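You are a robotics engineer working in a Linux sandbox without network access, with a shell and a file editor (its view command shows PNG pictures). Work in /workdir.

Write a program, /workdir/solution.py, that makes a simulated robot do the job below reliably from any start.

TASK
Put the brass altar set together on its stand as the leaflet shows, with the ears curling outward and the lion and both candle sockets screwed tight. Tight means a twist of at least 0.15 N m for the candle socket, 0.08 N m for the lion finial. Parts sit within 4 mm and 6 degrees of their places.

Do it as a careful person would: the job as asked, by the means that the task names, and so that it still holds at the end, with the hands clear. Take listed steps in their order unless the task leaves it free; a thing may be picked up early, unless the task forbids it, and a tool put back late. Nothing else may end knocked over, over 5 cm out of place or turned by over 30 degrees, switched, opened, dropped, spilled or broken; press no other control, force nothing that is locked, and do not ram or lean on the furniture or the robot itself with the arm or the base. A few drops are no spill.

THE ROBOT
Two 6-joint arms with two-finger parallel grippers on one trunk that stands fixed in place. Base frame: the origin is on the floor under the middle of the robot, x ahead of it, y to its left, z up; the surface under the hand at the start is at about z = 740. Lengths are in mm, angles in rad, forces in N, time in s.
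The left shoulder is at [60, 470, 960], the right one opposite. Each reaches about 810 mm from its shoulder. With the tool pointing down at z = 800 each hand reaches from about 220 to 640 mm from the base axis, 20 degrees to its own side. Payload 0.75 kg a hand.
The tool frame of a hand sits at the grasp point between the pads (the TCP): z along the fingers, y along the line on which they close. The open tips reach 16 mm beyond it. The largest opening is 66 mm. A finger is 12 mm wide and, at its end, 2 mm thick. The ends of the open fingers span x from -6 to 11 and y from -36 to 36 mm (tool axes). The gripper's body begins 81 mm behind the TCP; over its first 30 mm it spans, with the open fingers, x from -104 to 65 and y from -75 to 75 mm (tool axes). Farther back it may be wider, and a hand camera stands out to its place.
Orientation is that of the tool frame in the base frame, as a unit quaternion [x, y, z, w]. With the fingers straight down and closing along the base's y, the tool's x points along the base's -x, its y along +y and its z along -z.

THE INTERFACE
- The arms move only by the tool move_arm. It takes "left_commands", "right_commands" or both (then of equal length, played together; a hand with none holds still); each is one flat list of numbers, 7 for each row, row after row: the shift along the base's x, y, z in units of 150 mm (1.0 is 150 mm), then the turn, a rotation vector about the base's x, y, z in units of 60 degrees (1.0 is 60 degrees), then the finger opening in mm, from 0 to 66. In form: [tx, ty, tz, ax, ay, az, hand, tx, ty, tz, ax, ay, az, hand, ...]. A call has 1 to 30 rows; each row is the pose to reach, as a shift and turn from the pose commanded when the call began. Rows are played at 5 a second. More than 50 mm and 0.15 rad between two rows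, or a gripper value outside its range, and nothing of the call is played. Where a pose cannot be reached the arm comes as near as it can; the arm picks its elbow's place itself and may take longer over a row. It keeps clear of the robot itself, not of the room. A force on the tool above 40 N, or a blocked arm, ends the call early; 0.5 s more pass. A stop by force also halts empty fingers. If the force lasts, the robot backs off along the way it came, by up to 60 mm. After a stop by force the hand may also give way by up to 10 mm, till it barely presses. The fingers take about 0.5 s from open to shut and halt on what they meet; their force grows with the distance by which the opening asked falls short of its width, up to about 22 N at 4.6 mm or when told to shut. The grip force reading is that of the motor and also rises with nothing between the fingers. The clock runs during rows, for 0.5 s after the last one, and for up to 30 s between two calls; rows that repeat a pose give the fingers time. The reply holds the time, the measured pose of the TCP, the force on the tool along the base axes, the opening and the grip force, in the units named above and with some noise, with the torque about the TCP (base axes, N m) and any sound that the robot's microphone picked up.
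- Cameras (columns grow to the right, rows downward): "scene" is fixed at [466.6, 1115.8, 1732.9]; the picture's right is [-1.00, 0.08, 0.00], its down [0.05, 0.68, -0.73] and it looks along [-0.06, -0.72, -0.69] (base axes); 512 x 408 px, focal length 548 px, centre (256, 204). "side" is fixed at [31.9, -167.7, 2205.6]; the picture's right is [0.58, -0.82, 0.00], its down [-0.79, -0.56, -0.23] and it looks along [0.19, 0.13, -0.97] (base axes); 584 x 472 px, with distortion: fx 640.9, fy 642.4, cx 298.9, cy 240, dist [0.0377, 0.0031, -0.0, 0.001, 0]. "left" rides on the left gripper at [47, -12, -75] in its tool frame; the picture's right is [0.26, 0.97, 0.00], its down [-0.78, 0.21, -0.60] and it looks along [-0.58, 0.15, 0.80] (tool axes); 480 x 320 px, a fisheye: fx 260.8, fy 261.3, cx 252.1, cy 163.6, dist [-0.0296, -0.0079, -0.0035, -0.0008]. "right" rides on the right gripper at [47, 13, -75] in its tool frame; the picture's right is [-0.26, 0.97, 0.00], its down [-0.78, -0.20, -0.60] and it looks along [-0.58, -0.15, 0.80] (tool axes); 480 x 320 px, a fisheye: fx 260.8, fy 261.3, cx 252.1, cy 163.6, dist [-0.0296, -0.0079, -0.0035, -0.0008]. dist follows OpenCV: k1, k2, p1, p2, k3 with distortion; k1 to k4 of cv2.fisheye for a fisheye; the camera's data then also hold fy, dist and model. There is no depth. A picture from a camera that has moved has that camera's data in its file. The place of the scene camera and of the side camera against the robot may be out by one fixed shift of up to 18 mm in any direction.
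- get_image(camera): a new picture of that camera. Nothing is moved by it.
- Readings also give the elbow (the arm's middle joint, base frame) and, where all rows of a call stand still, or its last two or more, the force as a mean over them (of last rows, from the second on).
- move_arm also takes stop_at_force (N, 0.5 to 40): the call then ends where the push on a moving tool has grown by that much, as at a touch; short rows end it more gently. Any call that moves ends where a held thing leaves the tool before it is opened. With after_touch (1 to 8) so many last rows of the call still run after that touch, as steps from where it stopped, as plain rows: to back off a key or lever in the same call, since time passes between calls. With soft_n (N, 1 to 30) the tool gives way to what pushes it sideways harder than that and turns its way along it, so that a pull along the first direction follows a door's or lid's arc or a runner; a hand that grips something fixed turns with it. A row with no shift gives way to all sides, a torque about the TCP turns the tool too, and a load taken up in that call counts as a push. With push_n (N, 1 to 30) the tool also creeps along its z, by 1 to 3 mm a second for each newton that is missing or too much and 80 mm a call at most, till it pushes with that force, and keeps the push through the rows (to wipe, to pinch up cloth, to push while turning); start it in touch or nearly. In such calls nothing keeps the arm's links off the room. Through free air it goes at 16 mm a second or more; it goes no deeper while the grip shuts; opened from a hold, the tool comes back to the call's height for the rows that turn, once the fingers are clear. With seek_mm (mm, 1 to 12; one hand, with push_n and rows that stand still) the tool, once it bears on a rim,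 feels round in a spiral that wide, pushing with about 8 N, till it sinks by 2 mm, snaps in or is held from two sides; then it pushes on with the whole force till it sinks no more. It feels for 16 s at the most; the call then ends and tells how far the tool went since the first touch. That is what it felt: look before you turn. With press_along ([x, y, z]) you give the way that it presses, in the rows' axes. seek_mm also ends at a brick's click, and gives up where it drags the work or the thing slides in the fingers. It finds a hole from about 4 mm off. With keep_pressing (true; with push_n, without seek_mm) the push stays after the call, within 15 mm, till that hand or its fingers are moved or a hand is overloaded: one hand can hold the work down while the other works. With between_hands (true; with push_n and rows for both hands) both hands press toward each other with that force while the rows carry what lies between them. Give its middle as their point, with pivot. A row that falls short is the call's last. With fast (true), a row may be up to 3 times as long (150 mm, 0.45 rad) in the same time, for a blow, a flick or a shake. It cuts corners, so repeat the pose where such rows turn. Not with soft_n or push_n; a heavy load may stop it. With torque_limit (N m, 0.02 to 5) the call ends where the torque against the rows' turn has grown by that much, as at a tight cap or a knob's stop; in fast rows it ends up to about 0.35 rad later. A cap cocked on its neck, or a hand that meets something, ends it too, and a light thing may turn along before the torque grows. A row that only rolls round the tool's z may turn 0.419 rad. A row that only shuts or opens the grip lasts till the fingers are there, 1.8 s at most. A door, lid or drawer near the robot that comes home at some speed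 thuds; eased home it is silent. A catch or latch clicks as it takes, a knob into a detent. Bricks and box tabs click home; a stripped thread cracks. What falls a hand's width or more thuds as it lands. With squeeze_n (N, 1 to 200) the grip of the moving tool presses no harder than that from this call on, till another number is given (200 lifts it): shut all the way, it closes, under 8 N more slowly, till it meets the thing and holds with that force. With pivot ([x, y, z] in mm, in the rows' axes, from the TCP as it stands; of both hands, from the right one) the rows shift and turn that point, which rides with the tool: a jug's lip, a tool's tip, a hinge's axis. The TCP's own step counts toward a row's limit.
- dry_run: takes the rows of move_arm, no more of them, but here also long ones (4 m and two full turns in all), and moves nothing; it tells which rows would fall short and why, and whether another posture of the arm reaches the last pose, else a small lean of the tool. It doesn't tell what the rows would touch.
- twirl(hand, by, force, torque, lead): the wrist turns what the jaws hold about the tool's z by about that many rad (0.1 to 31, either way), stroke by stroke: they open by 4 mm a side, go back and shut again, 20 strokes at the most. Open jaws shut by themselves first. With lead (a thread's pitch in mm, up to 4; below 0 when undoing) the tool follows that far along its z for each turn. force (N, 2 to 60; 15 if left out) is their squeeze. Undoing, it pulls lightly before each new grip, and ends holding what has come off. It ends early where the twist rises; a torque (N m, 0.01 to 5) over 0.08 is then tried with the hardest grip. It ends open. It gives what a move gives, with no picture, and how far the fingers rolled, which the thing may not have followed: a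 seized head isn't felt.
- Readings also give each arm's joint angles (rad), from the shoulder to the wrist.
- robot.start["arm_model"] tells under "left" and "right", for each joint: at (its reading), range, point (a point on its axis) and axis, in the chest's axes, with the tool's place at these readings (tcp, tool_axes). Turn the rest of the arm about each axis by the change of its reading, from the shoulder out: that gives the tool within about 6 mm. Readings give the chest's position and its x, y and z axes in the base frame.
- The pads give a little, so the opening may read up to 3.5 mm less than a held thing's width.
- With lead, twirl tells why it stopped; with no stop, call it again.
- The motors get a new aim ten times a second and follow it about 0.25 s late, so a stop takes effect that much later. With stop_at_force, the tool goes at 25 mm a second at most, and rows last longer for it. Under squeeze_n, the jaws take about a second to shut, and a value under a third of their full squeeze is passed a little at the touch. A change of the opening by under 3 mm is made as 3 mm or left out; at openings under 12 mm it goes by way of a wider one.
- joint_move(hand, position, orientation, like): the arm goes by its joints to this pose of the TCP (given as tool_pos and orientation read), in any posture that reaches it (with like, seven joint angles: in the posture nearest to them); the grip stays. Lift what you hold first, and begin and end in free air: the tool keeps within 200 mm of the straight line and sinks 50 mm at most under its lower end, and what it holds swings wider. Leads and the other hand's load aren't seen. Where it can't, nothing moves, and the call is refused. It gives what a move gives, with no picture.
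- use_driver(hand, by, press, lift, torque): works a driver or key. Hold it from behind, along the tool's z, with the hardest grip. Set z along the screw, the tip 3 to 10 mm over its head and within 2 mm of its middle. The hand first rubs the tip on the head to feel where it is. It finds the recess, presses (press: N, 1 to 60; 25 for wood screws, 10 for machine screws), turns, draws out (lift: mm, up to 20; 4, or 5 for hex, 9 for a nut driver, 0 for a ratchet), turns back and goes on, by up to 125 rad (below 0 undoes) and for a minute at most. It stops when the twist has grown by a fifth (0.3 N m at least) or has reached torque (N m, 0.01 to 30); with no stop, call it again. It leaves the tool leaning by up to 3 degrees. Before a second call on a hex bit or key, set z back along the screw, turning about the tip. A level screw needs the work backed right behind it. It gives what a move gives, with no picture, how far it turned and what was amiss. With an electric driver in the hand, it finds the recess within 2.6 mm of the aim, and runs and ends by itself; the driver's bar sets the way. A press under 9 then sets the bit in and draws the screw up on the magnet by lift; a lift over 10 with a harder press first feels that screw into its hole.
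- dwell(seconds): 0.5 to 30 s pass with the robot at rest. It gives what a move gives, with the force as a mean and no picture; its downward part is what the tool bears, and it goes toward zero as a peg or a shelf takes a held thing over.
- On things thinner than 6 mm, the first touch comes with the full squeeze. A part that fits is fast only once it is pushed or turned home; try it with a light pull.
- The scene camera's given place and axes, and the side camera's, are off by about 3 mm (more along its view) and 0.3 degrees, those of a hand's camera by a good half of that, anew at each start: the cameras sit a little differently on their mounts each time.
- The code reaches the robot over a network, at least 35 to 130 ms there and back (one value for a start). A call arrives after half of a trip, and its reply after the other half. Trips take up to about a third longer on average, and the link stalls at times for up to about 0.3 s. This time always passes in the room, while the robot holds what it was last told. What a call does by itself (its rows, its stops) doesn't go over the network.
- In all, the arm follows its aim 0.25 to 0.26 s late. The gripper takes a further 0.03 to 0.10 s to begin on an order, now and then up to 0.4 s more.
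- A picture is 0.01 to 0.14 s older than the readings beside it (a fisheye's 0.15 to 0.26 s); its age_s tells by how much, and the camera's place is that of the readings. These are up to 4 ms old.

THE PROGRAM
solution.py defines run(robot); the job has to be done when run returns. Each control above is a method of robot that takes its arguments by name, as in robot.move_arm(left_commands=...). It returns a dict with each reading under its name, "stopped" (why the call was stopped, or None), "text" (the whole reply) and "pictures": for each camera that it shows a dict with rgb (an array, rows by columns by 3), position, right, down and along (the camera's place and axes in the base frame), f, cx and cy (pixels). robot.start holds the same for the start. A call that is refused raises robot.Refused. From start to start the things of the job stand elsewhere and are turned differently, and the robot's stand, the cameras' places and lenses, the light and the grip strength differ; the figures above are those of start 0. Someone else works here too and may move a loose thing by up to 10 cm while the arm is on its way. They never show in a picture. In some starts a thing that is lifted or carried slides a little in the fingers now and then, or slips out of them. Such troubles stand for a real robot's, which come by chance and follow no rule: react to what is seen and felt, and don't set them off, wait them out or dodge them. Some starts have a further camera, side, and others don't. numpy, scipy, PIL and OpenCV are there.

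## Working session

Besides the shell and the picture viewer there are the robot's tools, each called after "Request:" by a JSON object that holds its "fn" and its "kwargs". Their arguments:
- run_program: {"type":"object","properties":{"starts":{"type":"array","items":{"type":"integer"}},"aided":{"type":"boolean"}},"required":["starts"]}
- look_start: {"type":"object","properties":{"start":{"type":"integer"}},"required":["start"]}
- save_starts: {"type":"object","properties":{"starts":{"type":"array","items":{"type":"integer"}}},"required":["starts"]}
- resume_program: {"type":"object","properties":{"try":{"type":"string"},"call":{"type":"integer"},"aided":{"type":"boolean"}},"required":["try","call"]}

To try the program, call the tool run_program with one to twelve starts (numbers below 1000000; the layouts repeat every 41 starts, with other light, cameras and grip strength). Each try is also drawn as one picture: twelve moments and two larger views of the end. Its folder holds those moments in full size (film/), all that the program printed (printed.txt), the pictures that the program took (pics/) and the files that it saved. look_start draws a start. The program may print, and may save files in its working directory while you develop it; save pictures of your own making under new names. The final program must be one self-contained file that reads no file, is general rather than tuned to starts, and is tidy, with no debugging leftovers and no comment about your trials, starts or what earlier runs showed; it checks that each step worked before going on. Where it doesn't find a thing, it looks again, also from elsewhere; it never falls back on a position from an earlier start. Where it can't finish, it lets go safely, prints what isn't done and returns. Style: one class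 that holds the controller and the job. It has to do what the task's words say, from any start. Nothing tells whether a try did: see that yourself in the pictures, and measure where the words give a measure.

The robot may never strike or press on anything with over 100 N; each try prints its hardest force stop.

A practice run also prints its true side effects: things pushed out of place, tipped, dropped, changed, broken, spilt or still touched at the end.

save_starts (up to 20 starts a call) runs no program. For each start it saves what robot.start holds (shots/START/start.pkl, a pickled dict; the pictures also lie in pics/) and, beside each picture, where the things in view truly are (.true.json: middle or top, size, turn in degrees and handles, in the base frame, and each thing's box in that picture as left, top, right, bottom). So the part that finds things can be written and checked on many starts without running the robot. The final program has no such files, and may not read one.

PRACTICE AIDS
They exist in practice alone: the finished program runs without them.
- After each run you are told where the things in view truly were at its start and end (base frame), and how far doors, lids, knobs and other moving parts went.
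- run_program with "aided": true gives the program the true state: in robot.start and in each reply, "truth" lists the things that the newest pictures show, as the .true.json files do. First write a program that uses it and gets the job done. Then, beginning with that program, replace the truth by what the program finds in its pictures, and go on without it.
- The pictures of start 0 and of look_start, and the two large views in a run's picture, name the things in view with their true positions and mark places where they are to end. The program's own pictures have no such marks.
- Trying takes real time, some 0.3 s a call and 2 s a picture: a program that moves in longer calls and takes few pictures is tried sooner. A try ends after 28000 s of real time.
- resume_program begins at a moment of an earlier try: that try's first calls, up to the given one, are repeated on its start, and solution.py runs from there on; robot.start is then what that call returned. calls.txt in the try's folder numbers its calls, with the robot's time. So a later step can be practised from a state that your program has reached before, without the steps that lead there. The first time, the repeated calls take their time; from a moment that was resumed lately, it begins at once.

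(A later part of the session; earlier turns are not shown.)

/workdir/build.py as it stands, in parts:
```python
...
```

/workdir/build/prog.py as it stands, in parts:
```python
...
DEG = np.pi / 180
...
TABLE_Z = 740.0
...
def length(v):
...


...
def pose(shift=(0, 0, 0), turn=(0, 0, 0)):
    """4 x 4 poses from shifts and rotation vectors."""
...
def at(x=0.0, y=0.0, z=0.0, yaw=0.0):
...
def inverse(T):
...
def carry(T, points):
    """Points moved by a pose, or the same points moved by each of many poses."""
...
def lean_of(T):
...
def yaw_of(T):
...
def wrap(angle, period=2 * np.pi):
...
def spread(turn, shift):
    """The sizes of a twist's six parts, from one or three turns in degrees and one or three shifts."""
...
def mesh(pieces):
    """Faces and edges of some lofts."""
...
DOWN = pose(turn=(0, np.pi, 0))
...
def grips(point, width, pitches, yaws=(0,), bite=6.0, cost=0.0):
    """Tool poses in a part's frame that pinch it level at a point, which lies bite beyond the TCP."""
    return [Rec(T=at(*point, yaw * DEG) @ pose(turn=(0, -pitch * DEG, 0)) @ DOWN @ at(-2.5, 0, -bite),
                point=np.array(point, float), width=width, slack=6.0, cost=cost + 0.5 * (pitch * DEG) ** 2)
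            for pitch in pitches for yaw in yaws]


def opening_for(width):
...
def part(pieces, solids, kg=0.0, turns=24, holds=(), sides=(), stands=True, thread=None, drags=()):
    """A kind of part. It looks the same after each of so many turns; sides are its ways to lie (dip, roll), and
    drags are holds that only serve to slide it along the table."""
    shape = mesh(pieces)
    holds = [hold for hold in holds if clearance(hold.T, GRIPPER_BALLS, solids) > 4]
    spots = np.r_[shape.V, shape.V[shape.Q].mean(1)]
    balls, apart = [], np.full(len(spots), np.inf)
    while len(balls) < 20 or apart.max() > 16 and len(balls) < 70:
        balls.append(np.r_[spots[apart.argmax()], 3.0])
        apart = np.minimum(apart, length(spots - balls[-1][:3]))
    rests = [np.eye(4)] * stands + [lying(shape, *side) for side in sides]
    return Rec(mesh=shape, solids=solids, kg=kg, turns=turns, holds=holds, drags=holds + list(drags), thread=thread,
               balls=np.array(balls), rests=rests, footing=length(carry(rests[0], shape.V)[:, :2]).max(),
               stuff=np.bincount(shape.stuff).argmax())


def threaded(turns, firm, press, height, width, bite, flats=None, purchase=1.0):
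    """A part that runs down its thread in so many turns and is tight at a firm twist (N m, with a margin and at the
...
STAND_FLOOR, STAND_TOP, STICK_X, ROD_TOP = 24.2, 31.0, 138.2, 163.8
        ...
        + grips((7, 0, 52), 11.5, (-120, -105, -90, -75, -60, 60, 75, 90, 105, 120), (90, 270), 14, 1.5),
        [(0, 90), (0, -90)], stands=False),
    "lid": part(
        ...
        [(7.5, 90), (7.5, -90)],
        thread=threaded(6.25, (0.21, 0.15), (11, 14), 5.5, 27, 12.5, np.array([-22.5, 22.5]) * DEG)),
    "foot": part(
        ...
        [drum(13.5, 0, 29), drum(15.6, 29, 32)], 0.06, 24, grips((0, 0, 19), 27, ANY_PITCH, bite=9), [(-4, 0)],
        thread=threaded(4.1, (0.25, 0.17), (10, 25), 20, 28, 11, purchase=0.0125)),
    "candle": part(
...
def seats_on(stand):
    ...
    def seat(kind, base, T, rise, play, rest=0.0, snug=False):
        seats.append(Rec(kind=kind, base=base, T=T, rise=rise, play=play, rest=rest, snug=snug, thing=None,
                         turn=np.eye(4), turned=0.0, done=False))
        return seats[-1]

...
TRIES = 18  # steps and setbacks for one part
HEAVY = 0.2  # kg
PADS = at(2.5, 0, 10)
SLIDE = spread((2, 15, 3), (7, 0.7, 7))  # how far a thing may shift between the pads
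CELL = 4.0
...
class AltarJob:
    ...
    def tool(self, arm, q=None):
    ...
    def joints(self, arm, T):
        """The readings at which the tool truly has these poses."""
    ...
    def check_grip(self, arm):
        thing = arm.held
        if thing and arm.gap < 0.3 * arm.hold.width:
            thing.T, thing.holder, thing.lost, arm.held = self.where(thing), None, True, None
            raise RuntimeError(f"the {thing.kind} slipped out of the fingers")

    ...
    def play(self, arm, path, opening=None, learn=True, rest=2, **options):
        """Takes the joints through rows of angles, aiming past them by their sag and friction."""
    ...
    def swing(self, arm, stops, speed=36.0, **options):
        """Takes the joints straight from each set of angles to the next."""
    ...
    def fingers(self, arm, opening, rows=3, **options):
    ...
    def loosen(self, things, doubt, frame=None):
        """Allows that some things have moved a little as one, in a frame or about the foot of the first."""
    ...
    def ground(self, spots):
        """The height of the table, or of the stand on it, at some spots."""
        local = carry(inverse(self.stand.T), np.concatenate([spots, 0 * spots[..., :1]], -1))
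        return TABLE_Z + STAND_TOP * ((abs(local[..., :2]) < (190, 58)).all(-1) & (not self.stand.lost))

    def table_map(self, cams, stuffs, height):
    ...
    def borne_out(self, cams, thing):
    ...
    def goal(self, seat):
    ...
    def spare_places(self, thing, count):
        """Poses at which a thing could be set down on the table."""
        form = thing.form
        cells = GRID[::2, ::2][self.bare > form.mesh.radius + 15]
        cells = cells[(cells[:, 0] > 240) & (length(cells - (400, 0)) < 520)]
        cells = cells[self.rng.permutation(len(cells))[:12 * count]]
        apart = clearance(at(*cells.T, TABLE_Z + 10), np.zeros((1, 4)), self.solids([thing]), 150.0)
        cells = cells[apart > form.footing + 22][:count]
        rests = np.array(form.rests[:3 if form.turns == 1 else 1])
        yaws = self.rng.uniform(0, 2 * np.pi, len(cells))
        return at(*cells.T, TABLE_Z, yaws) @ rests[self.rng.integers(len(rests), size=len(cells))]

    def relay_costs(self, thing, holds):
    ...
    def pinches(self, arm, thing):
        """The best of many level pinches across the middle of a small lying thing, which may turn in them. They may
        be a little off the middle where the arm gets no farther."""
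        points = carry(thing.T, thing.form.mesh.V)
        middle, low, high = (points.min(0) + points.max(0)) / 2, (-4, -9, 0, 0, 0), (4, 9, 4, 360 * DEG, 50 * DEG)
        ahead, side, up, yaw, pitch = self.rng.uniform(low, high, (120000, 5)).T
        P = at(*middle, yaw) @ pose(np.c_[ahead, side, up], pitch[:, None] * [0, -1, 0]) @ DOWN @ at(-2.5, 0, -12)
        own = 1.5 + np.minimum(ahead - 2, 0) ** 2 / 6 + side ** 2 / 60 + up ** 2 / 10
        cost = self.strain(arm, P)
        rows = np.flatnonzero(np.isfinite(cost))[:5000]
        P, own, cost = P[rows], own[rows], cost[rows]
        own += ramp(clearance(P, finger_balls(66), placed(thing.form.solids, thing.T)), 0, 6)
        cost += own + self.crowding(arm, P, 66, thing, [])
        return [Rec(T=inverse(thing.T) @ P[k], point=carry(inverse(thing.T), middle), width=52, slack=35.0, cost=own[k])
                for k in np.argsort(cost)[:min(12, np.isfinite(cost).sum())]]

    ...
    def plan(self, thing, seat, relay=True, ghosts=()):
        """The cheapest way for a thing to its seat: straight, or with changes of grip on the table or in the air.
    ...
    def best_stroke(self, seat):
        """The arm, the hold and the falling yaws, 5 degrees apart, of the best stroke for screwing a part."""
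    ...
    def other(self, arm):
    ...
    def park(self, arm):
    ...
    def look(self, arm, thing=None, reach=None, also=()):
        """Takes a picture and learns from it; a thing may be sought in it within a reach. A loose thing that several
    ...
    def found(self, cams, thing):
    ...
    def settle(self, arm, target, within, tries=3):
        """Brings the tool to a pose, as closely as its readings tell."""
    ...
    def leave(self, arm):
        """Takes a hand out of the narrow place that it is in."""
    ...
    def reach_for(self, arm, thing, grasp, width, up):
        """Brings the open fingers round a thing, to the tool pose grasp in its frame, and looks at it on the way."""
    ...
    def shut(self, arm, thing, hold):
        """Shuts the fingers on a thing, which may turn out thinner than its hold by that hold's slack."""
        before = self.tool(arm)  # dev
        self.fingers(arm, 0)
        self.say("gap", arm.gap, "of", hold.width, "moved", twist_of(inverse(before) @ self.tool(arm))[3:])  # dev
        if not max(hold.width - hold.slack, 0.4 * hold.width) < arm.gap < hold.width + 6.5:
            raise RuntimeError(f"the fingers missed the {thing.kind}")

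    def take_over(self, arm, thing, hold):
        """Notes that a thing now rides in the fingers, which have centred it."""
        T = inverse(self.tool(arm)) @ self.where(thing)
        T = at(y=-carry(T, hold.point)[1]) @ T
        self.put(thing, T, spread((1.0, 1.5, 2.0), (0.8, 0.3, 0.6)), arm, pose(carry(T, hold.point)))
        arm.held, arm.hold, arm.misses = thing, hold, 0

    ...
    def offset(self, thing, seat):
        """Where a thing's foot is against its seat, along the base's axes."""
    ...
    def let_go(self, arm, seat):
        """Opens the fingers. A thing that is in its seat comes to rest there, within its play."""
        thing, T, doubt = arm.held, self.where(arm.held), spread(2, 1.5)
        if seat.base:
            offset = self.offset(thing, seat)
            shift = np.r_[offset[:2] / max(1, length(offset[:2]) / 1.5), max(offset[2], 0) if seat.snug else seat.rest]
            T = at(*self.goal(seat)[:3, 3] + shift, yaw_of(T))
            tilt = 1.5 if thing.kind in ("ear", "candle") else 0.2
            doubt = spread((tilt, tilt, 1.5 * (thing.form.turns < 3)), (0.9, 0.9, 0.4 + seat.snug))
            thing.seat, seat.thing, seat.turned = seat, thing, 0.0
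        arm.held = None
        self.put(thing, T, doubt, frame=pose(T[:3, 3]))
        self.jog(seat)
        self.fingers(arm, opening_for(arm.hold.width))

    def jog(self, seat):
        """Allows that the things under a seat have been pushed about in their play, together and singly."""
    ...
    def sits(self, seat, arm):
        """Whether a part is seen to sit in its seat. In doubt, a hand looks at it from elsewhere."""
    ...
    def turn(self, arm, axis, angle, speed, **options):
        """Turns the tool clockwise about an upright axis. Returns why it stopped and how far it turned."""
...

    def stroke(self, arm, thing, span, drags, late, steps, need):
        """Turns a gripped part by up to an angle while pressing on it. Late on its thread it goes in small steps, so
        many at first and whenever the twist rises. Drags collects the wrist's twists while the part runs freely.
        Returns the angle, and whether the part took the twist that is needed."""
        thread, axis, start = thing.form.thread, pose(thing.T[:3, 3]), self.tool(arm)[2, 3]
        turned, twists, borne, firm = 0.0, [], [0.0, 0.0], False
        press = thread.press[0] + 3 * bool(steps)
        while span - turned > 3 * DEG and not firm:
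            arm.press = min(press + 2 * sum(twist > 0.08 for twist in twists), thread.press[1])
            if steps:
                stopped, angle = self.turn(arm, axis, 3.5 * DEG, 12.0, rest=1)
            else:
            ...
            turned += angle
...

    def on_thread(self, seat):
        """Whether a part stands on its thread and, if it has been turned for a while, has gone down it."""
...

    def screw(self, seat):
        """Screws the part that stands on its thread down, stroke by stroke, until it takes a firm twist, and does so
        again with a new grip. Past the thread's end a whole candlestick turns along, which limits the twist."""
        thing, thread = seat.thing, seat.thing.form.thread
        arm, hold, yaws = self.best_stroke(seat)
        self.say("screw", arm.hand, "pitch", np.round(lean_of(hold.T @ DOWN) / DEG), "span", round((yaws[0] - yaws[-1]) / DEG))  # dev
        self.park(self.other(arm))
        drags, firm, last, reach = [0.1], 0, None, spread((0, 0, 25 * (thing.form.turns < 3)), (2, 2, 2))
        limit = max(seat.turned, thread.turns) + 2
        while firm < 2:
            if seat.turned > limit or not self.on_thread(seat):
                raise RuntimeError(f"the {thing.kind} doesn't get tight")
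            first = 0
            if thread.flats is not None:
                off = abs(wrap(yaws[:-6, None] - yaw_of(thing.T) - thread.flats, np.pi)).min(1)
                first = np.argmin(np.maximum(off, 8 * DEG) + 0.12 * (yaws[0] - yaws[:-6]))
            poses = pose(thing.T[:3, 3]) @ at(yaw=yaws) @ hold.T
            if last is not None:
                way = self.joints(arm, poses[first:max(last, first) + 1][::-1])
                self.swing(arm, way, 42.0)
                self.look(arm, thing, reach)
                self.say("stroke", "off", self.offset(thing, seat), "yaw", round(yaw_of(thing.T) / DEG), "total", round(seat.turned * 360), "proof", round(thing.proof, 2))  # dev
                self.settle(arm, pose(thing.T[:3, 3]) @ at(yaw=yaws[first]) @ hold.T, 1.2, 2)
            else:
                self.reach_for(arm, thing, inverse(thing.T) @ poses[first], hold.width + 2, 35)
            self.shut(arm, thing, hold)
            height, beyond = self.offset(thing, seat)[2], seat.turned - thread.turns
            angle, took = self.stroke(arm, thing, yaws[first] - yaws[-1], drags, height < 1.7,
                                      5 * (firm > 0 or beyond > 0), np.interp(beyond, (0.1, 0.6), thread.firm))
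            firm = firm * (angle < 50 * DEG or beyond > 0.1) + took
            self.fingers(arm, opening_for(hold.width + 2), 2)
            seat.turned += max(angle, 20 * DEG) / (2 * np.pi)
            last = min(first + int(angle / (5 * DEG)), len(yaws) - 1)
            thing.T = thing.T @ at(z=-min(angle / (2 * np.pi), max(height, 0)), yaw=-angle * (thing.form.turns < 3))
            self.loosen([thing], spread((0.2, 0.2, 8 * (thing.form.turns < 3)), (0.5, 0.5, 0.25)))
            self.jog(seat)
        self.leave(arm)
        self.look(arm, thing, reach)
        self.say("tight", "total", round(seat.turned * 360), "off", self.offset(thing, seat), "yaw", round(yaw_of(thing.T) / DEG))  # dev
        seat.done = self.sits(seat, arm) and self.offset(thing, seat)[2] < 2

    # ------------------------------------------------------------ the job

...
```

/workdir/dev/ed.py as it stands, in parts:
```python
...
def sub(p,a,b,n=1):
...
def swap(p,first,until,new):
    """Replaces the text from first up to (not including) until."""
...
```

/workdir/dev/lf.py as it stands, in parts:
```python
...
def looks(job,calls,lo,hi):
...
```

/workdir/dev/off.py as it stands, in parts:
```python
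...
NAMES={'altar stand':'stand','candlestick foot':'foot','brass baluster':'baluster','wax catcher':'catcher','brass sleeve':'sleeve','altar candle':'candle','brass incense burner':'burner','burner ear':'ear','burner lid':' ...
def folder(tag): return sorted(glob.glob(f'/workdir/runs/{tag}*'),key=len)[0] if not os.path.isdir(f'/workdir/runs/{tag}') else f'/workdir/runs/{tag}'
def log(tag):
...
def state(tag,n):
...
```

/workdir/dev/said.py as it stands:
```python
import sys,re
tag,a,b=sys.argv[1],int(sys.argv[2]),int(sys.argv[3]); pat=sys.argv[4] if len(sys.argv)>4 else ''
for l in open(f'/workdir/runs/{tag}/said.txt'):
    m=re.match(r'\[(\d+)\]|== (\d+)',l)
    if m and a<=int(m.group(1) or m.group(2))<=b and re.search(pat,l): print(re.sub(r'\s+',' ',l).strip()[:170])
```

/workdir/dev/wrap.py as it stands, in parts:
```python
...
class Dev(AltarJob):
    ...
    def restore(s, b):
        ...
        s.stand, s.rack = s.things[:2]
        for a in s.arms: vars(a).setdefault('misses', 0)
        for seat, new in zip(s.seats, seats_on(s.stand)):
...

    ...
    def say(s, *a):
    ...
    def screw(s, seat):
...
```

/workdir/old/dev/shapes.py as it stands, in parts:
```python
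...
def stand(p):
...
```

```bash
cd /workdir/dev; export OMP_NUM_THREADS=1; cat > thr4.py <<'E'
"""Socket: tool's angle against the true angle, stroke by stroke."""
from off import *
for tag in sys.argv[1:]:
    calls,seen=log(tag); text=open(folder(tag)+'/said.txt').read()
    strokes=[(int(m[1]),int(m[2])) for m in re.finditer(r'\[(\d+)\] stroke off .* total (\S+)',text)]+[(int(m[1]),int(m[2])) for m in re.finditer(r'\[(\d+)\] tight total (\S+)',text)]
    screws=[(int(m[1]),m[2],m[3]) for m in re.finditer(r'\[(\d+)\] screw \w+ pitch (\S+) span (\S+)',text)]; ends=[int(m[1]) for m in re.finditer(r'\[(\d+)\] tight total',text)]
    for n0,pitch,span in screws:
        n1=min([e for e in ends if e>n0],default=max(calls)); rows=[]
        for n in range(n0,n1+1):
            if n not in calls: continue
            r=calls[n][2]; tr=r.get('truth') or []
            for so in [t for t in tr if t['name']=='candle socket' and t['centre'][2]>925]:
                f=[t for t in tr if t['name']=='candlestick foot' and length(np.array(t['centre'][:2])-so['centre'][:2])<10]
                if f: rows.append((n,so['yaw']-f[0]['yaw'],so['yaw']))
        if not rows: continue
        rows=np.array(rows); total=np.r_[0,np.cumsum((20-np.diff(rows[:,1]))%360-20)]; world=np.r_[0,np.cumsum((20-np.diff(rows[:,2]))%360-20)]
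        if total[-1]<500: continue
        S=np.array(sorted((n,t,np.interp(n,rows[:,0],total),np.interp(n,rows[:,0],world)) for n,t in strokes if n0<n<=n1))
        k=np.flatnonzero(S[:,2]<1435)[-1]
        print(tag,'pitch',pitch,'span',span,'strokes',k+1,'loss before end %d (%.1f each)'%(S[k,1]-S[k,2],(S[k,1]-S[k,2])/(k+1)),'then',S[k:,1:].astype(int).tolist())
E
python thr4.py $(ls ../runs | grep '^02[56]_start') 2>&1 | cut -c1-260; grep -h "screw" ../runs/02[56]_start*/said.txt | awk '{print $5, $7}' | sort -n | uniq -c | tr '\n' ';'
```

```text
025_start22 pitch 25.0 span 150 strokes 10 loss before end 62 (6.2 each) then [[1496, 1434, 1441], [1592, 1471, 1522], [1742, 1472, 1654], [1762, 1472, 1656]]
025_start23 pitch 0.0 span 325 strokes 4 loss before end 20 (5.0 each) then [[1299, 1279, 1283], [1623, 1464, 1605], [1643, 1465, 1619], [1666, 1465, 1631]]
025_start24 pitch 0.0 span 325 strokes 4 loss before end 21 (5.2 each) then [[1300, 1279, 1283], [1501, 1452, 1480], [1557, 1453, 1516], [1581, 1454, 1523]]
025_start25 pitch 0.0 span 325 strokes 4 loss before end 5 (1.2 each) then [[1300, 1295, 1297], [1511, 1448, 1492], [1619, 1451, 1545], [1641, 1451, 1566]]
025_start26 pitch 0.0 span 325 strokes 4 loss before end -10 (-2.5 each) then [[1298, 1308, 1312], [1450, 1450, 1463], [1479, 1453, 1482]]
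025_start27 pitch 0.0 span 325 strokes 4 loss before end -6 (-1.5 each) then [[1300, 1306, 1311], [1462, 1450, 1473], [1528, 1453, 1522], [1549, 1454, 1545]]
025_start28 pitch 0.0 span 325 strokes 4 loss before end 9 (2.2 each) then [[1297, 1288, 1292], [1484, 1449, 1478], [1536, 1450, 1524], [1566, 1453, 1540]]
025_start29 pitch 0.0 span 325 strokes 4 loss before end 2 (0.5 each) then [[1299, 1297, 1299], [1525, 1449, 1523], [1549, 1451, 1537]]
025_start30 pitch 35.0 span 105 strokes 13 loss before end -27 (-2.1 each) then [[1362, 1389, 1395], [1424, 1446, 1459], [1444, 1447, 1466]]
025_start31 pitch 0.0 span 325 strokes 4 loss before end 19 (4.8 each) then [[1298, 1279, 1281], [1501, 1463, 1481], [1536, 1464, 1496], [1556, 1465, 1510]]
025_start32 pitch 0.0 span 325 strokes 4 loss before end 3 (0.8 each) then [[1300, 1297, 1300], [1476, 1450, 1474], [1507, 1453, 1506]]
025_start33 pitch 0.0 span 325 strokes 4 loss before end 12 (3.0 each) then [[1300, 1288, 1293], [1532, 1452, 1512], [1574, 1453, 1549], [1609, 1454, 1577]]
026_start1 pitch 25.0 span 120 strokes 12 loss before end 110 (9.2 each) then [[1435, 1325, 1332], [1555, 1435, 1442], [1581, 1449, 1459], [1604, 1456, 1486]]
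026_start14 pitch 0.0 span 325 strokes 4 loss before end -5 (-1.2 each) then [[1300, 1305, 1311], [1475, 1467, 1484], [1545, 1469, 1552], [1580, 1470, 1584]]
026_start15 pitch 45.0 span 90 strokes 16 loss before end 31 (1.9 each) then [[1417, 1386, 1402], [1478, 1439, 1458], [1500, 1446, 1479], [1523, 1446, 1493], [1613, 1447, 1547], [1633, 1447, 1549], [1653, 1448, 1565], [1673, 1448, 1571], [1693, 1448, 1571]]
026_start34 pitch 25.0 span 130 strokes 11 loss before end 25 (2.3 each) then [[1427, 1402, 1412], [1507, 1451, 1469], [1612, 1459, 1529], [1632, 1459, 1540], [1663, 1461, 1565]]
026_start35 pitch 0.0 span 325 strokes 4 loss before end 9 (2.2 each) then [[1299, 1290, 1293], [1476, 1450, 1467], [1513, 1452, 1488], [1580, 1455, 1534], [1619, 1455, 1558], [1659, 1456, 1584]]
026_start36 pitch 0.0 span 325 strokes 4 loss before end 14 (3.5 each) then [[1299, 1285, 1288], [1500, 1450, 1475], [1590, 1456, 1553], [1634, 1457, 1579]]
026_start38 pitch 0.0 span 325 strokes 4 loss before end 0 (0.0 each) then [[1299, 1299, 1302], [1506, 1455, 1505], [1587, 1458, 1562], [1616, 1458, 1582]]
026_start39 pitch 0.0 span 325 strokes 4 loss before end 18 (4.5 each) then [[1298, 1280, 1282], [1491, 1448, 1470], [1535, 1451, 1499], [1569, 1455, 1529], [1593, 1456, 1552]]
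026_start40 pitch 0.0 span 325 strokes 4 loss before end 15 (3.8 each) then [[1299, 1284, 1289], [1505, 1467, 1491], [1537, 1469, 1515]]
      1 0.0 320;     29 0.0 325;      2 15.0 135;      1 15.0 145;      1 15.0 150;      1 15.0 155;      1 15.0 160;      2 25.0 120;      3 25.0 125;      3 25.0 130;      1 25.0 135;      2 25.0 140;      2 25.0 145;      5 25.0 150;      1 35.0 105;      2 35.0 110;      1 35.0 115;      1 35.0 125;      1 35.0 135;      1 35.0 95;      1 45.0 110;      1 45.0 90;      2 45.0 95;
```

```bash
cd /workdir/dev; export OMP_NUM_THREADS=1; sed -n 1,60p off.py; cat > lion_end.py <<'E'
from off import *
for tag in sys.argv[1:]:
    text=open(folder(tag)+'/said.txt').read()
    m=[int(x[1]) for x in re.finditer(r'== (\d+) t=\S+ cpu=\S+ (foot|baluster|socket|end)',text)]
    if not m or 'tight' not in text: continue
    out=[]
    for n in (m[0],m[min(2,len(m)-1)],m[-1]):
        job=state(tag,n); seat=[s for s in job.seats if s.kind=='lion'][0]
        if not seat.thing: continue
        T=inverse(job.goal(seat)@seat.turn)@seat.thing.T
        out.append((round(-yaw_of(T)/DEG,1),round(T[2,3],2)))
    print(tag,out)
E
python lion_end.py $(ls ../runs | grep '^02[56]_start') 2>&1 | cut -c1-200 | sed 's/np.float64//g'
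```

```text
import sys; sys.path[:0]=['/workdir/build','/workdir/dev']
from prog import *
from util import save, grid, truth, start
import glob, zlib
exec(open('/workdir/dev/wrap.py').read().split('def run(')[0])
NAMES={'altar stand':'stand','candlestick foot':'foot','brass baluster':'baluster','wax catcher':'catcher','brass sleeve':'sleeve','altar candle':'candle','brass incense burner':'burner','burner ear':'ear','burner lid':'lid','candle socket':'socket','lion finial':'lion'}
def folder(tag): return sorted(glob.glob(f'/workdir/runs/{tag}*'),key=len)[0] if not os.path.isdir(f'/workdir/runs/{tag}') else f'/workdir/runs/{tag}'
def log(tag):
    calls={}; seen={}
    with open(folder(tag)+'/log.pkl','rb') as f:
        while True:
            try: r=pickle.load(f)
            except Exception: break
            if r[0]=='call': calls[r[1]]=r[2:]
            else: seen[r[1]]=r[2:]
    return calls,seen
def unpack(r):
    r=dict(r); r['pictures']={c:{**p,'rgb':cv2.imdecode(p['rgb'],1)} for c,p in r['pictures'].items()}; return r
class Replay:
    Refused=RuntimeError
    def __init__(s,calls,count=0): s.calls=calls; s.count=count; s.start=unpack(calls[min(calls)][2]); s.clock=0
    def __getattr__(s,name):
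        if name in('f','old'): raise AttributeError
        def call(**k):
            s.count+=1; assert s.calls[s.count][0]==name,(s.count,name); return unpack(s.calls[s.count][2])
        return call
class Off(Dev):
    def mark(s,*a): pass
def state(tag,n):
    job=Off.__new__(Off); job.restore(zlib.decompress(open(f'{folder(tag)}/state_{n}.z','rb').read())); job.robot=Replay(log(tag)[0],n); return job
def surveyed(tag):
    job=Off(Replay(log(tag)[0])); return job,job.survey()
def compare(job,tr):
    st=job.things[0]; ts=[t for t in tr if t['name']=='altar stand'][0]
    d=np.array(ts['centre'])[:2]-st.T[:2,3]; out=f'shift {d.round(1)} dyaw {wrap(ts["yaw"]-yaw_of(st.T)/DEG,180):.2f} '
    for t in job.things[1:]:
        if t.lost: out+=f' {t.kind}:LOST'; continue
        c=[x for x in tr if NAMES[x['name']]==t.kind]
        if not c: continue
        V=t.form.mesh.V; mid=carry(job.where(t),(V.min(0)+V.max(0))/2)
        e=min((np.array(x['centre'])[:2]-mid[:2]-d for x in c),key=length)
        out+=f' {t.kind[:3]}:{length(e):.1f}'
    return out
def overlay(p,bodies,s=2,colors=None):
    cam=read_camera(p); im=cv2.resize(np.array(p['rgb']),None,fx=s,fy=s,interpolation=cv2.INTER_CUBIC)
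    e=visible_edges(cam,bodies,range(len(bodies)),2.5)
    if e is not None:
        for (u,v),b in zip(e.uv,e.body):
            cv2.circle(im,(int((u+.5)*s*4),int((v+.5)*s*4)),2 if s<3 else 4,(0,255,0) if bodies[b][0] in FINGERS[:0] or any(bodies[b][0] is f for f in FINGERS) else (255,0,255),-1,shift=2)
    return im
def shot(L,n,s=2,before=False,plain=False):
    calls,seen=L; p=list(unpack(calls[n][2])['pictures'].values())[0]
    if plain or n not in seen: im=cv2.resize(np.array(p['rgb']),None,fx=s,fy=s,interpolation=cv2.INTER_CUBIC)
    else:
        hand,T,F,th=seen[n]
        im=overlay(p,list(zip(FINGERS*2,F))+[(KINDS[k].mesh,b if before else a) for k,b,a,fit,held in th if b is not None or not before],s)
    cv2.putText(im,str(n),(5,18),0,.6,(255,255,0),2); return im
def topview(job,s=4):
    h=(job.room<1).sum(2)*8; im=np.zeros(h.shape+(3,),np.uint8); im[...,1]=np.clip(job.bare,0,60)*1.5+30*(job.bare>0); im[...,0]=np.clip(h*0.7+60*(h>0),0,255)
    im=cv2.resize(im,None,fx=s,fy=s,interpolation=cv2.INTER_NEAREST)
025_start22 [((3.5), (0.15)), ((4.9), (-0.69)), ((2.7), (-0.77))]
025_start23 [((1.9), (-0.3)), ((1.9), (-0.74)), ((0.8), (-0.77))]
025_start24 [((2.6), (0.13)), ((2.0), (-0.57)), ((1.0), (-0.69))]
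025_start25 [((5.0), (0.04)), ((3.2), (-0.66)), ((1.0), (-0.6))]
025_start26 [((3.8), (-0.02)), ((3.8), (-0.48)), ((1.6), (-0.93))]
025_start27 [((2.8), (-0.64)), ((2.0), (-0.79)), ((0.5), (-0.8))]
025_start28 [((2.7), (0.47)), ((1.2), (-0.35)), ((0.2), (-0.76))]
025_start29 [((4.8), (0.06)), ((2.8), (-0.71)), ((1.2), (-0.7))]
025_start30 [((3.7), (-0.75)), ((3.8), (-0.8)), ((1.9), (-0.9))]
025_start31 [((3.8), (-0.7)), ((3.1), (-0.85)), ((1.6), (-0.8))]
025_start32 [((2.4), (-0.01)), ((2.4), (0.09)), ((1.1), (-0.54))]
025_start33 [((-0.4), (0.14)), ((-0.6), (-0.66)), ((-0.1), (-0.68))]
026_start1 [((80.1), (0.85)), ((80.7), (0.95)), ((80.4), (1.04))]
026_start14 [((3.5), (-0.13)), ((2.4), (-0.52)), ((1.0), (-0.71))]
026_start15 [((6.3), (-0.67)), ((4.4), (-0.75)), ((2.1), (-0.91))]
026_start34 [((-9.7), (1.21)), ((-9.7), (1.24)), ((-9.9), (1.26))]
026_start35 [((0.4), (0.23)), ((-0.4), (-0.38)), ((-1.7), (-0.57))]
026_start36 [((0.5), (0.47)), ((0.2), (-0.38)), ((-2.0), (-0.62))]
026_start37 [((6.0), (-0.58)), ((3.7), (-0.84)), ((2.3), (-0.75))]
026_start38 [((2.5), (0.31)), ((1.9), (-0.44)), ((0.3), (-0.68))]
026_start39 [((2.7), (-0.37)), ((2.5), (-0.7)), ((1.5), (-0.65))]
026_start40 [((4.2), (0.32)), ((3.7), (-0.49)), ((2.1), (-0.69))]
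```

```bash
cd /workdir/dev; export OMP_NUM_THREADS=1; cat > endchk.py <<'E'
from off import *
for tag in sys.argv[1:]:
    calls,_=log(tag); last={}
    tr=[calls[n][2]['truth'] for n in sorted(calls) if calls[n][2].get('truth')]
    for t in tr[-60:]:
        for x in t:
            if x['name'] in('altar stand','brass incense burner','burner lid'): last[x['name']]=x
    if len(last)<3: print(tag,'?',list(last)); continue
    s,b,l=[last[k] for k in('altar stand','brass incense burner','burner lid')]
    print(tag,'burner-stand %.1f lid-burner %.1f lid-stand %.1f'%(wrap(b['yaw']-s['yaw'],180),wrap(l['yaw']-b['yaw'],180),wrap(l['yaw']-s['yaw'],180)),(np.array(b['centre'])-s['centre'])[:2],(np.array(l['centre'])-b['centre'])[:2])
E
python endchk.py $(ls ../runs | grep '^02[56]_start') 2>&1 | cut -c1-200
```

```text
025_start22 burner-stand 0.0 lid-burner -3.0 lid-stand -3.0 [-1.  0.] [0. 1.]
025_start23 burner-stand -1.0 lid-burner -3.0 lid-stand -4.0 [0. 1.] [0. 1.]
025_start24 burner-stand -2.0 lid-burner -2.0 lid-stand -4.0 [0. 0.] [0. 1.]
025_start25 burner-stand -2.0 lid-burner -2.0 lid-stand -4.0 [ 0. -1.] [0. 0.]
025_start26 burner-stand -1.0 lid-burner -2.0 lid-stand -3.0 [ 0. -1.] [0. 0.]
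025_start27 burner-stand -1.0 lid-burner -3.0 lid-stand -4.0 [0. 0.] [0. 1.]
025_start28 burner-stand -1.0 lid-burner -2.0 lid-stand -3.0 [ 0. -1.] [ 1. -1.]
025_start29 burner-stand -2.0 lid-burner -3.0 lid-stand -5.0 [0. 0.] [ 0. -1.]
025_start30 burner-stand -1.0 lid-burner -3.0 lid-stand -4.0 [0. 0.] [0. 1.]
025_start31 burner-stand 0.0 lid-burner -3.0 lid-stand -3.0 [0. 1.] [-1.  1.]
025_start32 burner-stand -1.0 lid-burner -3.0 lid-stand -4.0 [0. 0.] [0. 0.]
025_start33 burner-stand 0.0 lid-burner -1.0 lid-stand -1.0 [ 1. -1.] [0. 0.]
026_start1 burner-stand 0.0 lid-burner 0.0 lid-stand 0.0 [1. 0.] [ 0. -1.]
026_start14 burner-stand -1.0 lid-burner -3.0 lid-stand -4.0 [0. 0.] [0. 1.]
026_start15 burner-stand -1.0 lid-burner -3.0 lid-stand -4.0 [0. 0.] [0. 1.]
026_start20 burner-stand 0.0 lid-burner 0.0 lid-stand 0.0 [ 1. -1.] [ 1. -1.]
026_start34 burner-stand 0.0 lid-burner -2.0 lid-stand -2.0 [1. 1.] [0. 1.]
026_start35 burner-stand -1.0 lid-burner -3.0 lid-stand -4.0 [ 0. -1.] [0. 0.]
026_start36 burner-stand -1.0 lid-burner -3.0 lid-stand -4.0 [0. 0.] [0. 1.]
026_start37 burner-stand -1.0 lid-burner -3.0 lid-stand -4.0 [0. 0.] [0. 1.]
026_start38 burner-stand -2.0 lid-burner -3.0 lid-stand -5.0 [0. 0.] [0. 0.]
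026_start39 burner-stand -1.0 lid-burner -3.0 lid-stand -4.0 [0. 1.] [0. 1.]
026_start40 burner-stand 0.0 lid-burner -3.0 lid-stand -3.0 [1. 0.] [ 0. -1.]
026_start8 burner-stand 0.0 lid-burner 0.0 lid-stand 0.0 [ 1. -1.] [0. 1.]
```

```bash
cd /workdir/dev; export OMP_NUM_THREADS=1
python said.py 029_start2 90 175 | cut -c1-170 | head -50; cat ed.py | head -30
```

```text
[90] held 0.64 in hand [ 0.02 0.82 0.32 0.79 -0.27 -0.39] gap 6.9
[91] DROP ear 50 [ 225.63 -194.42 824.26] lean 5
[94] SETBACK the ear slipped out of the fingers
== 95 t=207 cpu=59 ear
[101] found ear [ 169.06 -287.8 743.84] lean 90
== 101 t=217 cpu=60 ear
[101] leg ear left cost 0.35 pitch 30.0 width 7.5
[104] near ear 0.9 0.85 moved [ 0.15 0.04 1.65 -0.09 -0.06 0.02]
[106] at 0.68 off [-0.39 0.35 -0.73 0.49 0.35 -0.37]
[107] gap 6.9 of 7.5 moved [-1.54 0.67 -0.22]
[109] held 0.86 in hand [ 0.41 -1.04 -1.04 1.02 0.63 -0.1 ] gap 6.9
[116] view 0.61 0.59 229.0 cos 0.12 changed [-0.02 0.98 -0.97]
[118] hover [1.26 0.07 1.78] lean 0.2
[120] hover [0.23 1.09 3.38] lean 0.2
[122] hover [-0.66 -0.39 2.52] lean 0.1
[124] lowered off [ 0.57 0.14 11.77] lean 0.6 press 0.0 F [ 0.52 -1.33 1.62] proof 0.55
[124] travel spare -4.3
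[128] lowered off [ 0.72 -0.17 0.23] lean 0.2 press 0.0 F [-0.15 0.83 4.11] proof 0.64
[131] left off [ 0.54 0.32 0.1 0.11 0.67 -0.04] proof 0.66
== 131 t=277 cpu=67 ear
[131] leg ear right cost 18.73 pitch 80.0 width 52 relay
[135] near ear 0.88 0.56 moved [ 0.82 -1.79 0.55 -0.91 -0.12 -0.89]
[137] at 0.42 off [-0.16 0.12 -0.05 -0.39 0.35 -1.4 ]
[139] gap 13.2 of 52 moved [-0.02 0.13 0.4 ]
[139] SETBACK the fingers missed the ear
== 141 t=303 cpu=69 ear
[141] leg ear right cost 18.75 pitch 77.0 width 52 relay
[143] shifted ear -0.01 0.88 [ 0. 0. 15.49 -2.31 -15.82 -0. ]
[143] near ear 0.88 0.59 moved [ -0.12 -15.5 -0.13 15.89 -0.08 -2.03]
[145] stopped: , approached as far as the arm can: row 7 (row 7: the arm would meet the robot's body; sho
[145] SETBACK the right hand was stopped short
== 146 t=314 cpu=72 ear
[146] leg ear right cost 18.66 pitch 77.0 width 52 relay
[148] near ear 0.83 0.53 moved [-0. -0.05 -0. 0.23 -0. 0.11]
[150] at 0.35 off [ 0.33 0.17 -0.24 -2.39 -0.45 0.19]
[153] gap 13.2 of 52 moved [ 2.52 -0.59 -0.52]
[153] SETBACK the fingers missed the ear
== 155 t=330 cpu=74 ear
[155] leg ear right cost 19.1 pitch 77.0 width 52 relay
[157] near ear 0.65 0.53 moved [-0.02 -3.04 -0.03 -0.02 -0.01 1.12]
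[160] at 0.35 off [ 0.1 0.22 0.43 0.38 -0.5 -1.31]
[162] gap 13.2 of 52 moved [-0.57 0.14 0.68]
[162] SETBACK the fingers missed the ear
== 164 t=345 cpu=76 ear
[164] leg ear right cost 19.35 pitch 84.0 width 52 relay
[166] near ear 0.76 0.55 moved [-0.01 -1.04 -0.01 1.05 -0. -0.51]
[168] at 0.28 off [ 0.02 0.13 0.68 -0.67 -1.1 -0.67]
[170] gap 13.2 of 52 moved [-0.43 0.57 0.32]
[170] SETBACK the fingers missed the ear
== 172 t=360 cpu=79 ear
A,B,C,D,E,F,G=['/workdir/src/'+f for f in 'a_geom.py b_see.py c_arm.py d_parts.py e_job.py f_plan.py g_work.py'.split()]
def sub(p,a,b,n=1):
    s=open(p).read(); assert s.count(a)>=1,(p,a); open(p,'w').write(s.replace(a,b) if n==0 else s.replace(a,b,n))
def swap(p,first,until,new):
    """Replaces the text from first up to (not including) until."""
    s=open(p).read(); i=s.index(first); j=len(s) if until is None else s.index(until,i+1); open(p,'w').write(s[:i]+new+s[j:])
```

```bash
cd /workdir; cp -r src old/src029; cd dev; cat lf.py; python - <<'E'
from ed import *
sub(D,'''                point=np.array(point, float), width=width, slack=6.0, cost=cost + 0.5 * (pitch * DEG) ** 2)
''','''                point=np.array(point, float), width=width, least=max(width - 6, 0.4 * width),
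                cost=cost + 0.5 * (pitch * DEG) ** 2)
''')
sub(D,'''    """A kind of part. It looks the same after each of so many turns; sides are its ways to lie (dip, roll), and
    drags are holds that only serve to slide it along the table."""''','''    """A kind of part. It looks the same after each of so many turns; sides are its ways to lie (dip, roll), the two
    steadiest first, and drags are holds that only serve to slide it along the table."""''')
sub(D,'''               balls=np.array(balls), rests=rests, footing=length(carry(rests[0], shape.V)[:, :2]).max(),
               stuff=np.bincount(shape.stuff).argmax())''','''               balls=np.array(balls), rests=rests, steady=np.array(rests[:stands + 2 * (turns == 1)]),
               footing=length(carry(rests[0], shape.V)[:, :2]).max(), stuff=np.bincount(shape.stuff).argmax())''')
sub(D,"[(0, 90), (0, -90)], stands=False),","[(0, 90), (0, -90), (-18.9, 0), (11.7, 180)], stands=False),")
sub(D,"threaded(6.25,","threaded(6,")
sub(D,"threaded(4.1,","threaded(4,")
sub(D,"turn=np.eye(4), turned=0.0, done=False))","turn=np.eye(4), turned=0.0, run=0.0, done=False))")
sub(F,'''        rests = np.array(form.rests[:3 if form.turns == 1 else 1])
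        yaws = self.rng.uniform(0, 2 * np.pi, len(cells))
        return at(*cells.T, TABLE_Z, yaws) @ rests[self.rng.integers(len(rests), size=len(cells))]
''','''        yaws = self.rng.uniform(0, 2 * np.pi, len(cells))
        return at(*cells.T, TABLE_Z, yaws) @ self.rng.choice(form.steady, len(cells))
''')
sub(F,'''        return [Rec(T=inverse(thing.T) @ P[k], point=carry(inverse(thing.T), middle), width=52, slack=35.0, cost=own[k])
''','''        least, back = 0.75 * np.ptp(thing.form.mesh.V, axis=0).min(), inverse(thing.T)
        return [Rec(T=back @ P[k], point=carry(back, middle), width=52, least=least, cost=own[k])
''')
sub(G,'''        """Shuts the fingers on a thing, which may turn out thinner than its hold by that hold's slack."""
''','''        """Shuts the fingers on a thing, and checks by their gap that they have it."""
''')
sub(G,"if not max(hold.width - hold.slack, 0.4 * hold.width) < arm.gap < hold.width + 6.5:","if not hold.least < arm.gap < hold.width + 6.5:")
sub(G,"arm.held, arm.hold, arm.misses = thing, hold, 0","arm.held, arm.hold, arm.first_gap, arm.misses = thing, hold, arm.gap, 0")
sub(E,"if thing and arm.gap < 0.3 * arm.hold.width:","if thing and arm.gap < 0.33 * arm.first_gap:")
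sub(E,'''        """The height of the table, or of the stand on it, at some spots."""
        local = carry(inverse(self.stand.T), np.concatenate([spots, 0 * spots[..., :1]], -1))
        return TABLE_Z + STAND_TOP * ((abs(local[..., :2]) < (190, 58)).all(-1) & (not self.stand.lost))
''','''        """The height of the table at some spots, or of the stand or, once the work has begun, the rack on it."""
        height = np.full(spots.shape[:-1], TABLE_Z)
        for thing in [self.stand] + [self.rack] * (self.room is not None):
            local = carry(inverse(thing.T), np.concatenate([spots, 0 * spots[..., :1]], -1))
            size = thing.form.mesh.V.max(0)
            height += size[2] * ((abs(local[..., :2]) < size[:2]).all(-1) & (not thing.lost))
        return height
''')
sub(G,"thing.seat, seat.thing, seat.turned = seat, thing, 0.0","thing.seat, seat.thing, seat.turned, seat.run = seat, thing, 0.0, 0.0")
swap(G,"    def stroke(self","    def on_thread",'''    def stroke(self, arm, thing, span, left, drags, steps, need):
        """Turns a gripped part by up to an angle while pressing on it. It goes in small steps, so many at first and
        whenever the twist rises. Drags collects the wrist's twists while the part runs freely. Returns the angle,
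        and whether the part took the twist that is needed, with nothing left of its thread: a leaning hand may
        bind earlier."""
        thread, axis, start = thing.form.thread, pose(thing.T[:3, 3]), self.tool(arm)[2, 3]
        turned, twists, borne, firm = 0.0, [], [0.0, 0.0], False
        press, late = thread.press[0] + 3 * bool(steps), left < span + 180 * DEG
        while span - turned > 3 * DEG and not firm:
            arm.press = min(press + 2 * sum(twist > 0.08 for twist in twists), thread.press[1])
            if steps:
                stopped, angle = self.turn(arm, axis, 3.5 * DEG, 12.0, rest=1)
            else:
                stopped, angle = self.turn(arm, axis, min(span - turned, 180 * DEG), 38.0, rest=1,
                                           torque_limit=0.07 if late else 0.2)
            along = -self.tool(arm)[:3, 2]
            turned += angle
            twists.append((arm.torque @ along - np.median(drags)) / along[2])
            borne.append(min(twists[-1], thread.purchase * (arm.force[2] + 8)))
            ended = turned > left - 10 * DEG
            firm = twists[-1] > 0.45 or ended and np.mean(borne[-3:]) > need
            self.say("turned", round(turned / DEG), "of", round(left / DEG), "twist", round(twists[-1], 2), "F", arm.force[2], "gap", arm.gap, "z", round(self.tool(arm)[2, 3] - axis[2, 3], 1))  # dev
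            if (stopped and "torque" not in stopped or arm.gap < thread.holds[0].width - 5
                    or self.tool(arm)[2, 3] < start - 9):
                break
            if not stopped and not steps and not late:
                drags.append(arm.torque @ along)
            steps = 3 if stopped or twists[-1] > 0.07 else max(steps - 1, 0)
        arm.press = 0.0
        self.play(arm, arm.q[None], learn=False, rest=1)
        return turned, firm and ended

    def thread_left(self, seat):
        """The most that a part may still have to run down its thread. One that faces a way shows it exactly."""
        if seat.thing.form.turns == 1:
            seat.run -= wrap(seat.run + yaw_of(inverse(self.goal(seat) @ seat.turn) @ seat.thing.T))
        return 2 * np.pi * seat.thing.form.thread.turns - seat.run

''')
swap(G,"    def screw(self","    # ------------------------------------------------------------ the job",'''    def screw(self, seat):
        """Screws the part that stands on its thread down, stroke by stroke, until it takes a firm twist at the
        thread's end, and does so again with a new grip. There a whole candlestick turns along, which limits the
        twist."""
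        thing, thread, faces = seat.thing, seat.thing.form.thread, seat.thing.form.turns == 1
        arm, hold, yaws = self.best_stroke(seat)
        self.say("screw", arm.hand, "pitch", np.round(lean_of(hold.T @ DOWN) / DEG), "span", round((yaws[0] - yaws[-1]) / DEG))  # dev
        self.park(self.other(arm))
        drags, firm, binds, last, reach = [0.1], 0, 0, None, spread((0, 0, 25 * faces), (2, 2, 2))
        limit = max(seat.turned, thread.turns) + 2
        while firm < 2:
            if seat.turned > limit or binds > 2 or not self.on_thread(seat):
                raise RuntimeError(f"the {thing.kind} doesn't get tight")
            first = 0
            if thread.flats is not None:
                off = abs(wrap(yaws[:-6, None] - yaw_of(thing.T) - thread.flats, np.pi)).min(1)
                first = np.argmin(np.maximum(off, 8 * DEG) + 0.12 * (yaws[0] - yaws[:-6]))
            poses = pose(thing.T[:3, 3]) @ at(yaw=yaws) @ hold.T
            if last is not None:
                way = self.joints(arm, poses[first:max(last, first) + 1][::-1])
                self.swing(arm, way, 42.0)
                self.look(arm, thing, reach)
                self.say("stroke", "off", self.offset(thing, seat), "yaw", round(yaw_of(thing.T) / DEG), "total", round(seat.turned * 360), "left", round(self.thread_left(seat) / DEG), "proof", round(thing.proof, 2))  # dev
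                self.settle(arm, pose(thing.T[:3, 3]) @ at(yaw=yaws[first]) @ hold.T, 1.2, 2)
            else:
                self.reach_for(arm, thing, inverse(thing.T) @ poses[first], hold.width + 2, 35)
            self.shut(arm, thing, hold)
            left, beyond = self.thread_left(seat), seat.turned - thread.turns
            angle, took = self.stroke(arm, thing, yaws[first] - yaws[-1], left, drags, 5 * (left < 30 * DEG),
                                      np.interp(beyond, (0.3, 0.9), thread.firm))
            firm = firm * (angle < 50 * DEG or beyond > 0.2) + took
            binds = (binds + 1) * (angle < 15 * DEG and not took)
            self.fingers(arm, opening_for(hold.width + 2), 2)
            last = min(first + int(angle / (5 * DEG)), len(yaws) - 1)
            run = np.clip(angle - LOST_MOTION * (not faces), 0, max(left, 0))
            seat.turned, seat.run = seat.turned + max(angle, 20 * DEG) / (2 * np.pi), seat.run + run
            thing.T = thing.T @ at(z=-run / (2 * np.pi), yaw=-run * faces)
            self.loosen([thing], spread((0.2, 0.2, 8 * faces), (0.5, 0.5, 0.25)))
            self.jog(seat)
        self.leave(arm)
        self.look(arm, thing, reach)
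        self.say("tight", "total", round(seat.turned * 360), "off", self.offset(thing, seat), "yaw", round(yaw_of(thing.T) / DEG), "left", round(self.thread_left(seat) / DEG, 1))  # dev
        home = self.thread_left(seat) < np.interp(seat.turned - thread.turns, (0.4, 1.2), (4, 25)) * DEG
        seat.done = self.sits(seat, arm) and self.offset(thing, seat)[2] < 2 and (home or not faces)

''')
sub(E,"HEAVY = 0.2  # kg\n","HEAVY = 0.2  # kg\nLOST_MOTION = 12 * DEG  # by which a screwed part may lag the hand in one stroke\n")
E
cd ..; python build.py; cat dev/fell.py
```

```text
from off import *
def looks(job,calls,lo,hi):
    cams=[]
    for n in range(lo,hi+1):
        name,k,r=calls[n]
        if name!='get_image': job.note(r); continue
        job.robot.count=n-1; cams.append(job.look(job.arms[HANDS.index(k['camera'])]))
    return cams
if __name__=='__main__':
    calls,_=log('026_start37')
    job=state('026_start37',561); foot=[t for t in job.all_of('foot') if t.T[1,3]<0][0]; arm=job.arms[1]
    looks(job,calls,562,568); start=foot.T; grasp=inverse(foot.T)@job.tool(arm); job.take_over(arm,foot,foot.form.holds[0]); job.note(calls[569][2]); job.robot.count=569
    job.look(arm,foot,SLIDE); print('held',foot.proof,job.where(foot)[:3,3]-start[:3,3],length(carry(foot.T@grasp,PADS[:3,3])-PADS[:3,3]))
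    for hi in (579,586,605):
        job=state('026_start37',572); foot=[t for t in job.things if t.lost][0]
        cams=looks(job,calls,573,hi); t0=time.time()
        print(hi,len(cams),job.found(cams,foot),carry(foot.T,foot.form.mesh.middle),round(time.time()-t0))
        foot.lost=True
        print([(b.middle.round(),len(b.cells)) for b in job.blobs([job.pose_camera(c) for c in cams],(BRASS,),7,False)])
2229 lines
from off import *
ims=[]
for a in sys.argv[1:]:
    tag,kind=a.split(':'); tag='029_start'+tag
    txt=open(folder(tag)+'/said.txt').read()
    n=int(re.findall(r'\[(\d+)\] DROP '+kind,txt)[0]); L=log(tag)
    ns=[m for m in L[0] if m>n and L[0][m][0]=='get_image'][:3]
    for m in ns:
        im=shot(L,m,1); cv2.putText(im,a,(60,18),0,.6,(255,255,0),2); ims.append(im)
save('a.png',grid(ims,3))
```

```bash
cd /workdir/dev; export OMP_NUM_THREADS=1; python - <<'E'
from ed import *
sub(G,'''        """The most that a part may still have to run down its thread. One that faces a way shows it exactly."""
        if seat.thing.form.turns == 1:
            seat.run -= wrap(seat.run + yaw_of(inverse(self.goal(seat) @ seat.turn) @ seat.thing.T))
        return 2 * np.pi * seat.thing.form.thread.turns - seat.run
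''','''        """The most that a part may still have to run down its thread. One that faces a way shows it exactly. The
        longer the hand has turned beyond the thread's length, the sooner its end is believed."""
        turns = seat.thing.form.thread.turns
        if seat.thing.form.turns == 1:
            seat.run -= wrap(seat.run + yaw_of(inverse(self.goal(seat) @ seat.turn) @ seat.thing.T))
        return 2 * np.pi * turns - seat.run - np.interp(seat.turned - turns, (0.5, 1.5), (0, 30 * DEG))
''')
sub(G,'''        home = self.thread_left(seat) < np.interp(seat.turned - thread.turns, (0.4, 1.2), (4, 25)) * DEG
        seat.done = self.sits(seat, arm) and self.offset(thing, seat)[2] < 2 and (home or not faces)
''','''        home = self.thread_left(seat) < 4 * DEG or not faces
        seat.done = self.sits(seat, arm) and self.offset(thing, seat)[2] < 2 and home
''')
sub('/workdir/dev/wrap.py',"for a in s.arms: vars(a).setdefault('misses', 0)","for a in s.arms: vars(a).setdefault('misses', 0); vars(a).setdefault('first_gap', a.gap)")
E
cd ..; python build.py; cd dev; cat > lf2.py <<'E'
from lf import *
for a in sys.argv[1:]:
    tag,kind=a.split(':'); tag='029_start'+tag
    txt=open(folder(tag)+'/said.txt').read(); calls,_=log(tag)
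    n=int(re.findall(r'\[(\d+)\] DROP '+kind,txt)[0]); n0=min(int(m) for m in re.findall(r'== (\d+)',txt) if int(m)>n)
    pics=[m for m in calls if m>n0 and calls[m][0]=='get_image']
    for hi in (pics[2],pics[5]):
        job=state(tag,n0); th=[t for t in job.things if t.lost and t.kind==kind][0]
        cams=looks(job,calls,n0+1,hi); t0=time.time(); ok=job.found(cams,th)
        V=th.form.mesh.V
        tr=[x['centre'] for x in calls[hi][2]['truth'] if NAMES[x['name']]==kind]
        print(a,len(cams),ok,carry(th.T,(V.min(0)+V.max(0))/2),'rest',np.argmax([r[2,:3]@th.T[2,:3] for r in th.form.rests]),'proof',round(job.borne_out(cams,th),2),tr,round(time.time()-t0),flush=True)
        if ok:
            t0=time.time(); seats=[s for s in job.seats if s.kind==kind and not s.done]
            leg=min((job.plan(th,s) for s in seats),key=lambda l:l.cost)
            print('   leg',round(leg.cost,1),leg.arm.hand,leg.hold.width,np.round(lean_of(leg.hold.T@DOWN)/DEG),'swap' if hasattr(leg,'swap') else 'relay' if leg.seat.base is None else 'direct',round(time.time()-t0),flush=True)
            break
E
(python lf2.py 0:ear 20:ear 8:candle > /tmp/a.txt 2>&1 &) ; python lf2.py 24:ear 27:ear 2:ear 2>&1 | grep -v '^\[' ; sleep 20; grep -v '^\[' /tmp/a.txt
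```

```text
2231 lines
24:ear 3 True [ 230.8  -157.99  766.54] rest 0 proof 0.68 [[226.0, -156.0, 768.0], [240.0, -211.0, 787.0]] 1
   leg inf left 7.5 90.0 direct 3
27:ear 3 True [ 319.09 -322.47  770.69] rest 2 proof 0.54 [[310.0, -251.0, 787.0], [316.0, -323.0, 771.0]] 1
   leg 5.5 right 7.5 70.0 swap 2
2:ear 3 True [ 211.16 -300.26  743.58] rest 1 proof 0.75 [[253.0, -137.0, 787.0], [209.0, -296.0, 744.0]] 1
   leg 12.6 right 52 78.0 relay 2
0:ear 3 True [ 267.61 -300.91  767.05] rest 1 proof 0.92 [[264.0, -197.0, 787.0], [264.0, -295.0, 768.0]] 1
   leg 14.4 right 52 82.0 relay 3
20:ear 3 True [ 414.59 -422.87  771.08] rest 2 proof 0.83 [[428.0, -340.0, 787.0], [406.0, -426.0, 771.0]] 1
   leg 6.8 right 7.5 70.0 swap 2
8:candle 3 False [ 360.93 -280.56  833.33] rest 0 proof 0.19 [[373.0, -143.0, 781.0], [364.0, -282.0, 800.0]] 0
8:candle 6 False [ 360.93 -280.56  833.33] rest 0 proof 0.33 [[373.0, -143.0, 781.0], [364.0, -282.0, 800.0]] 0
```

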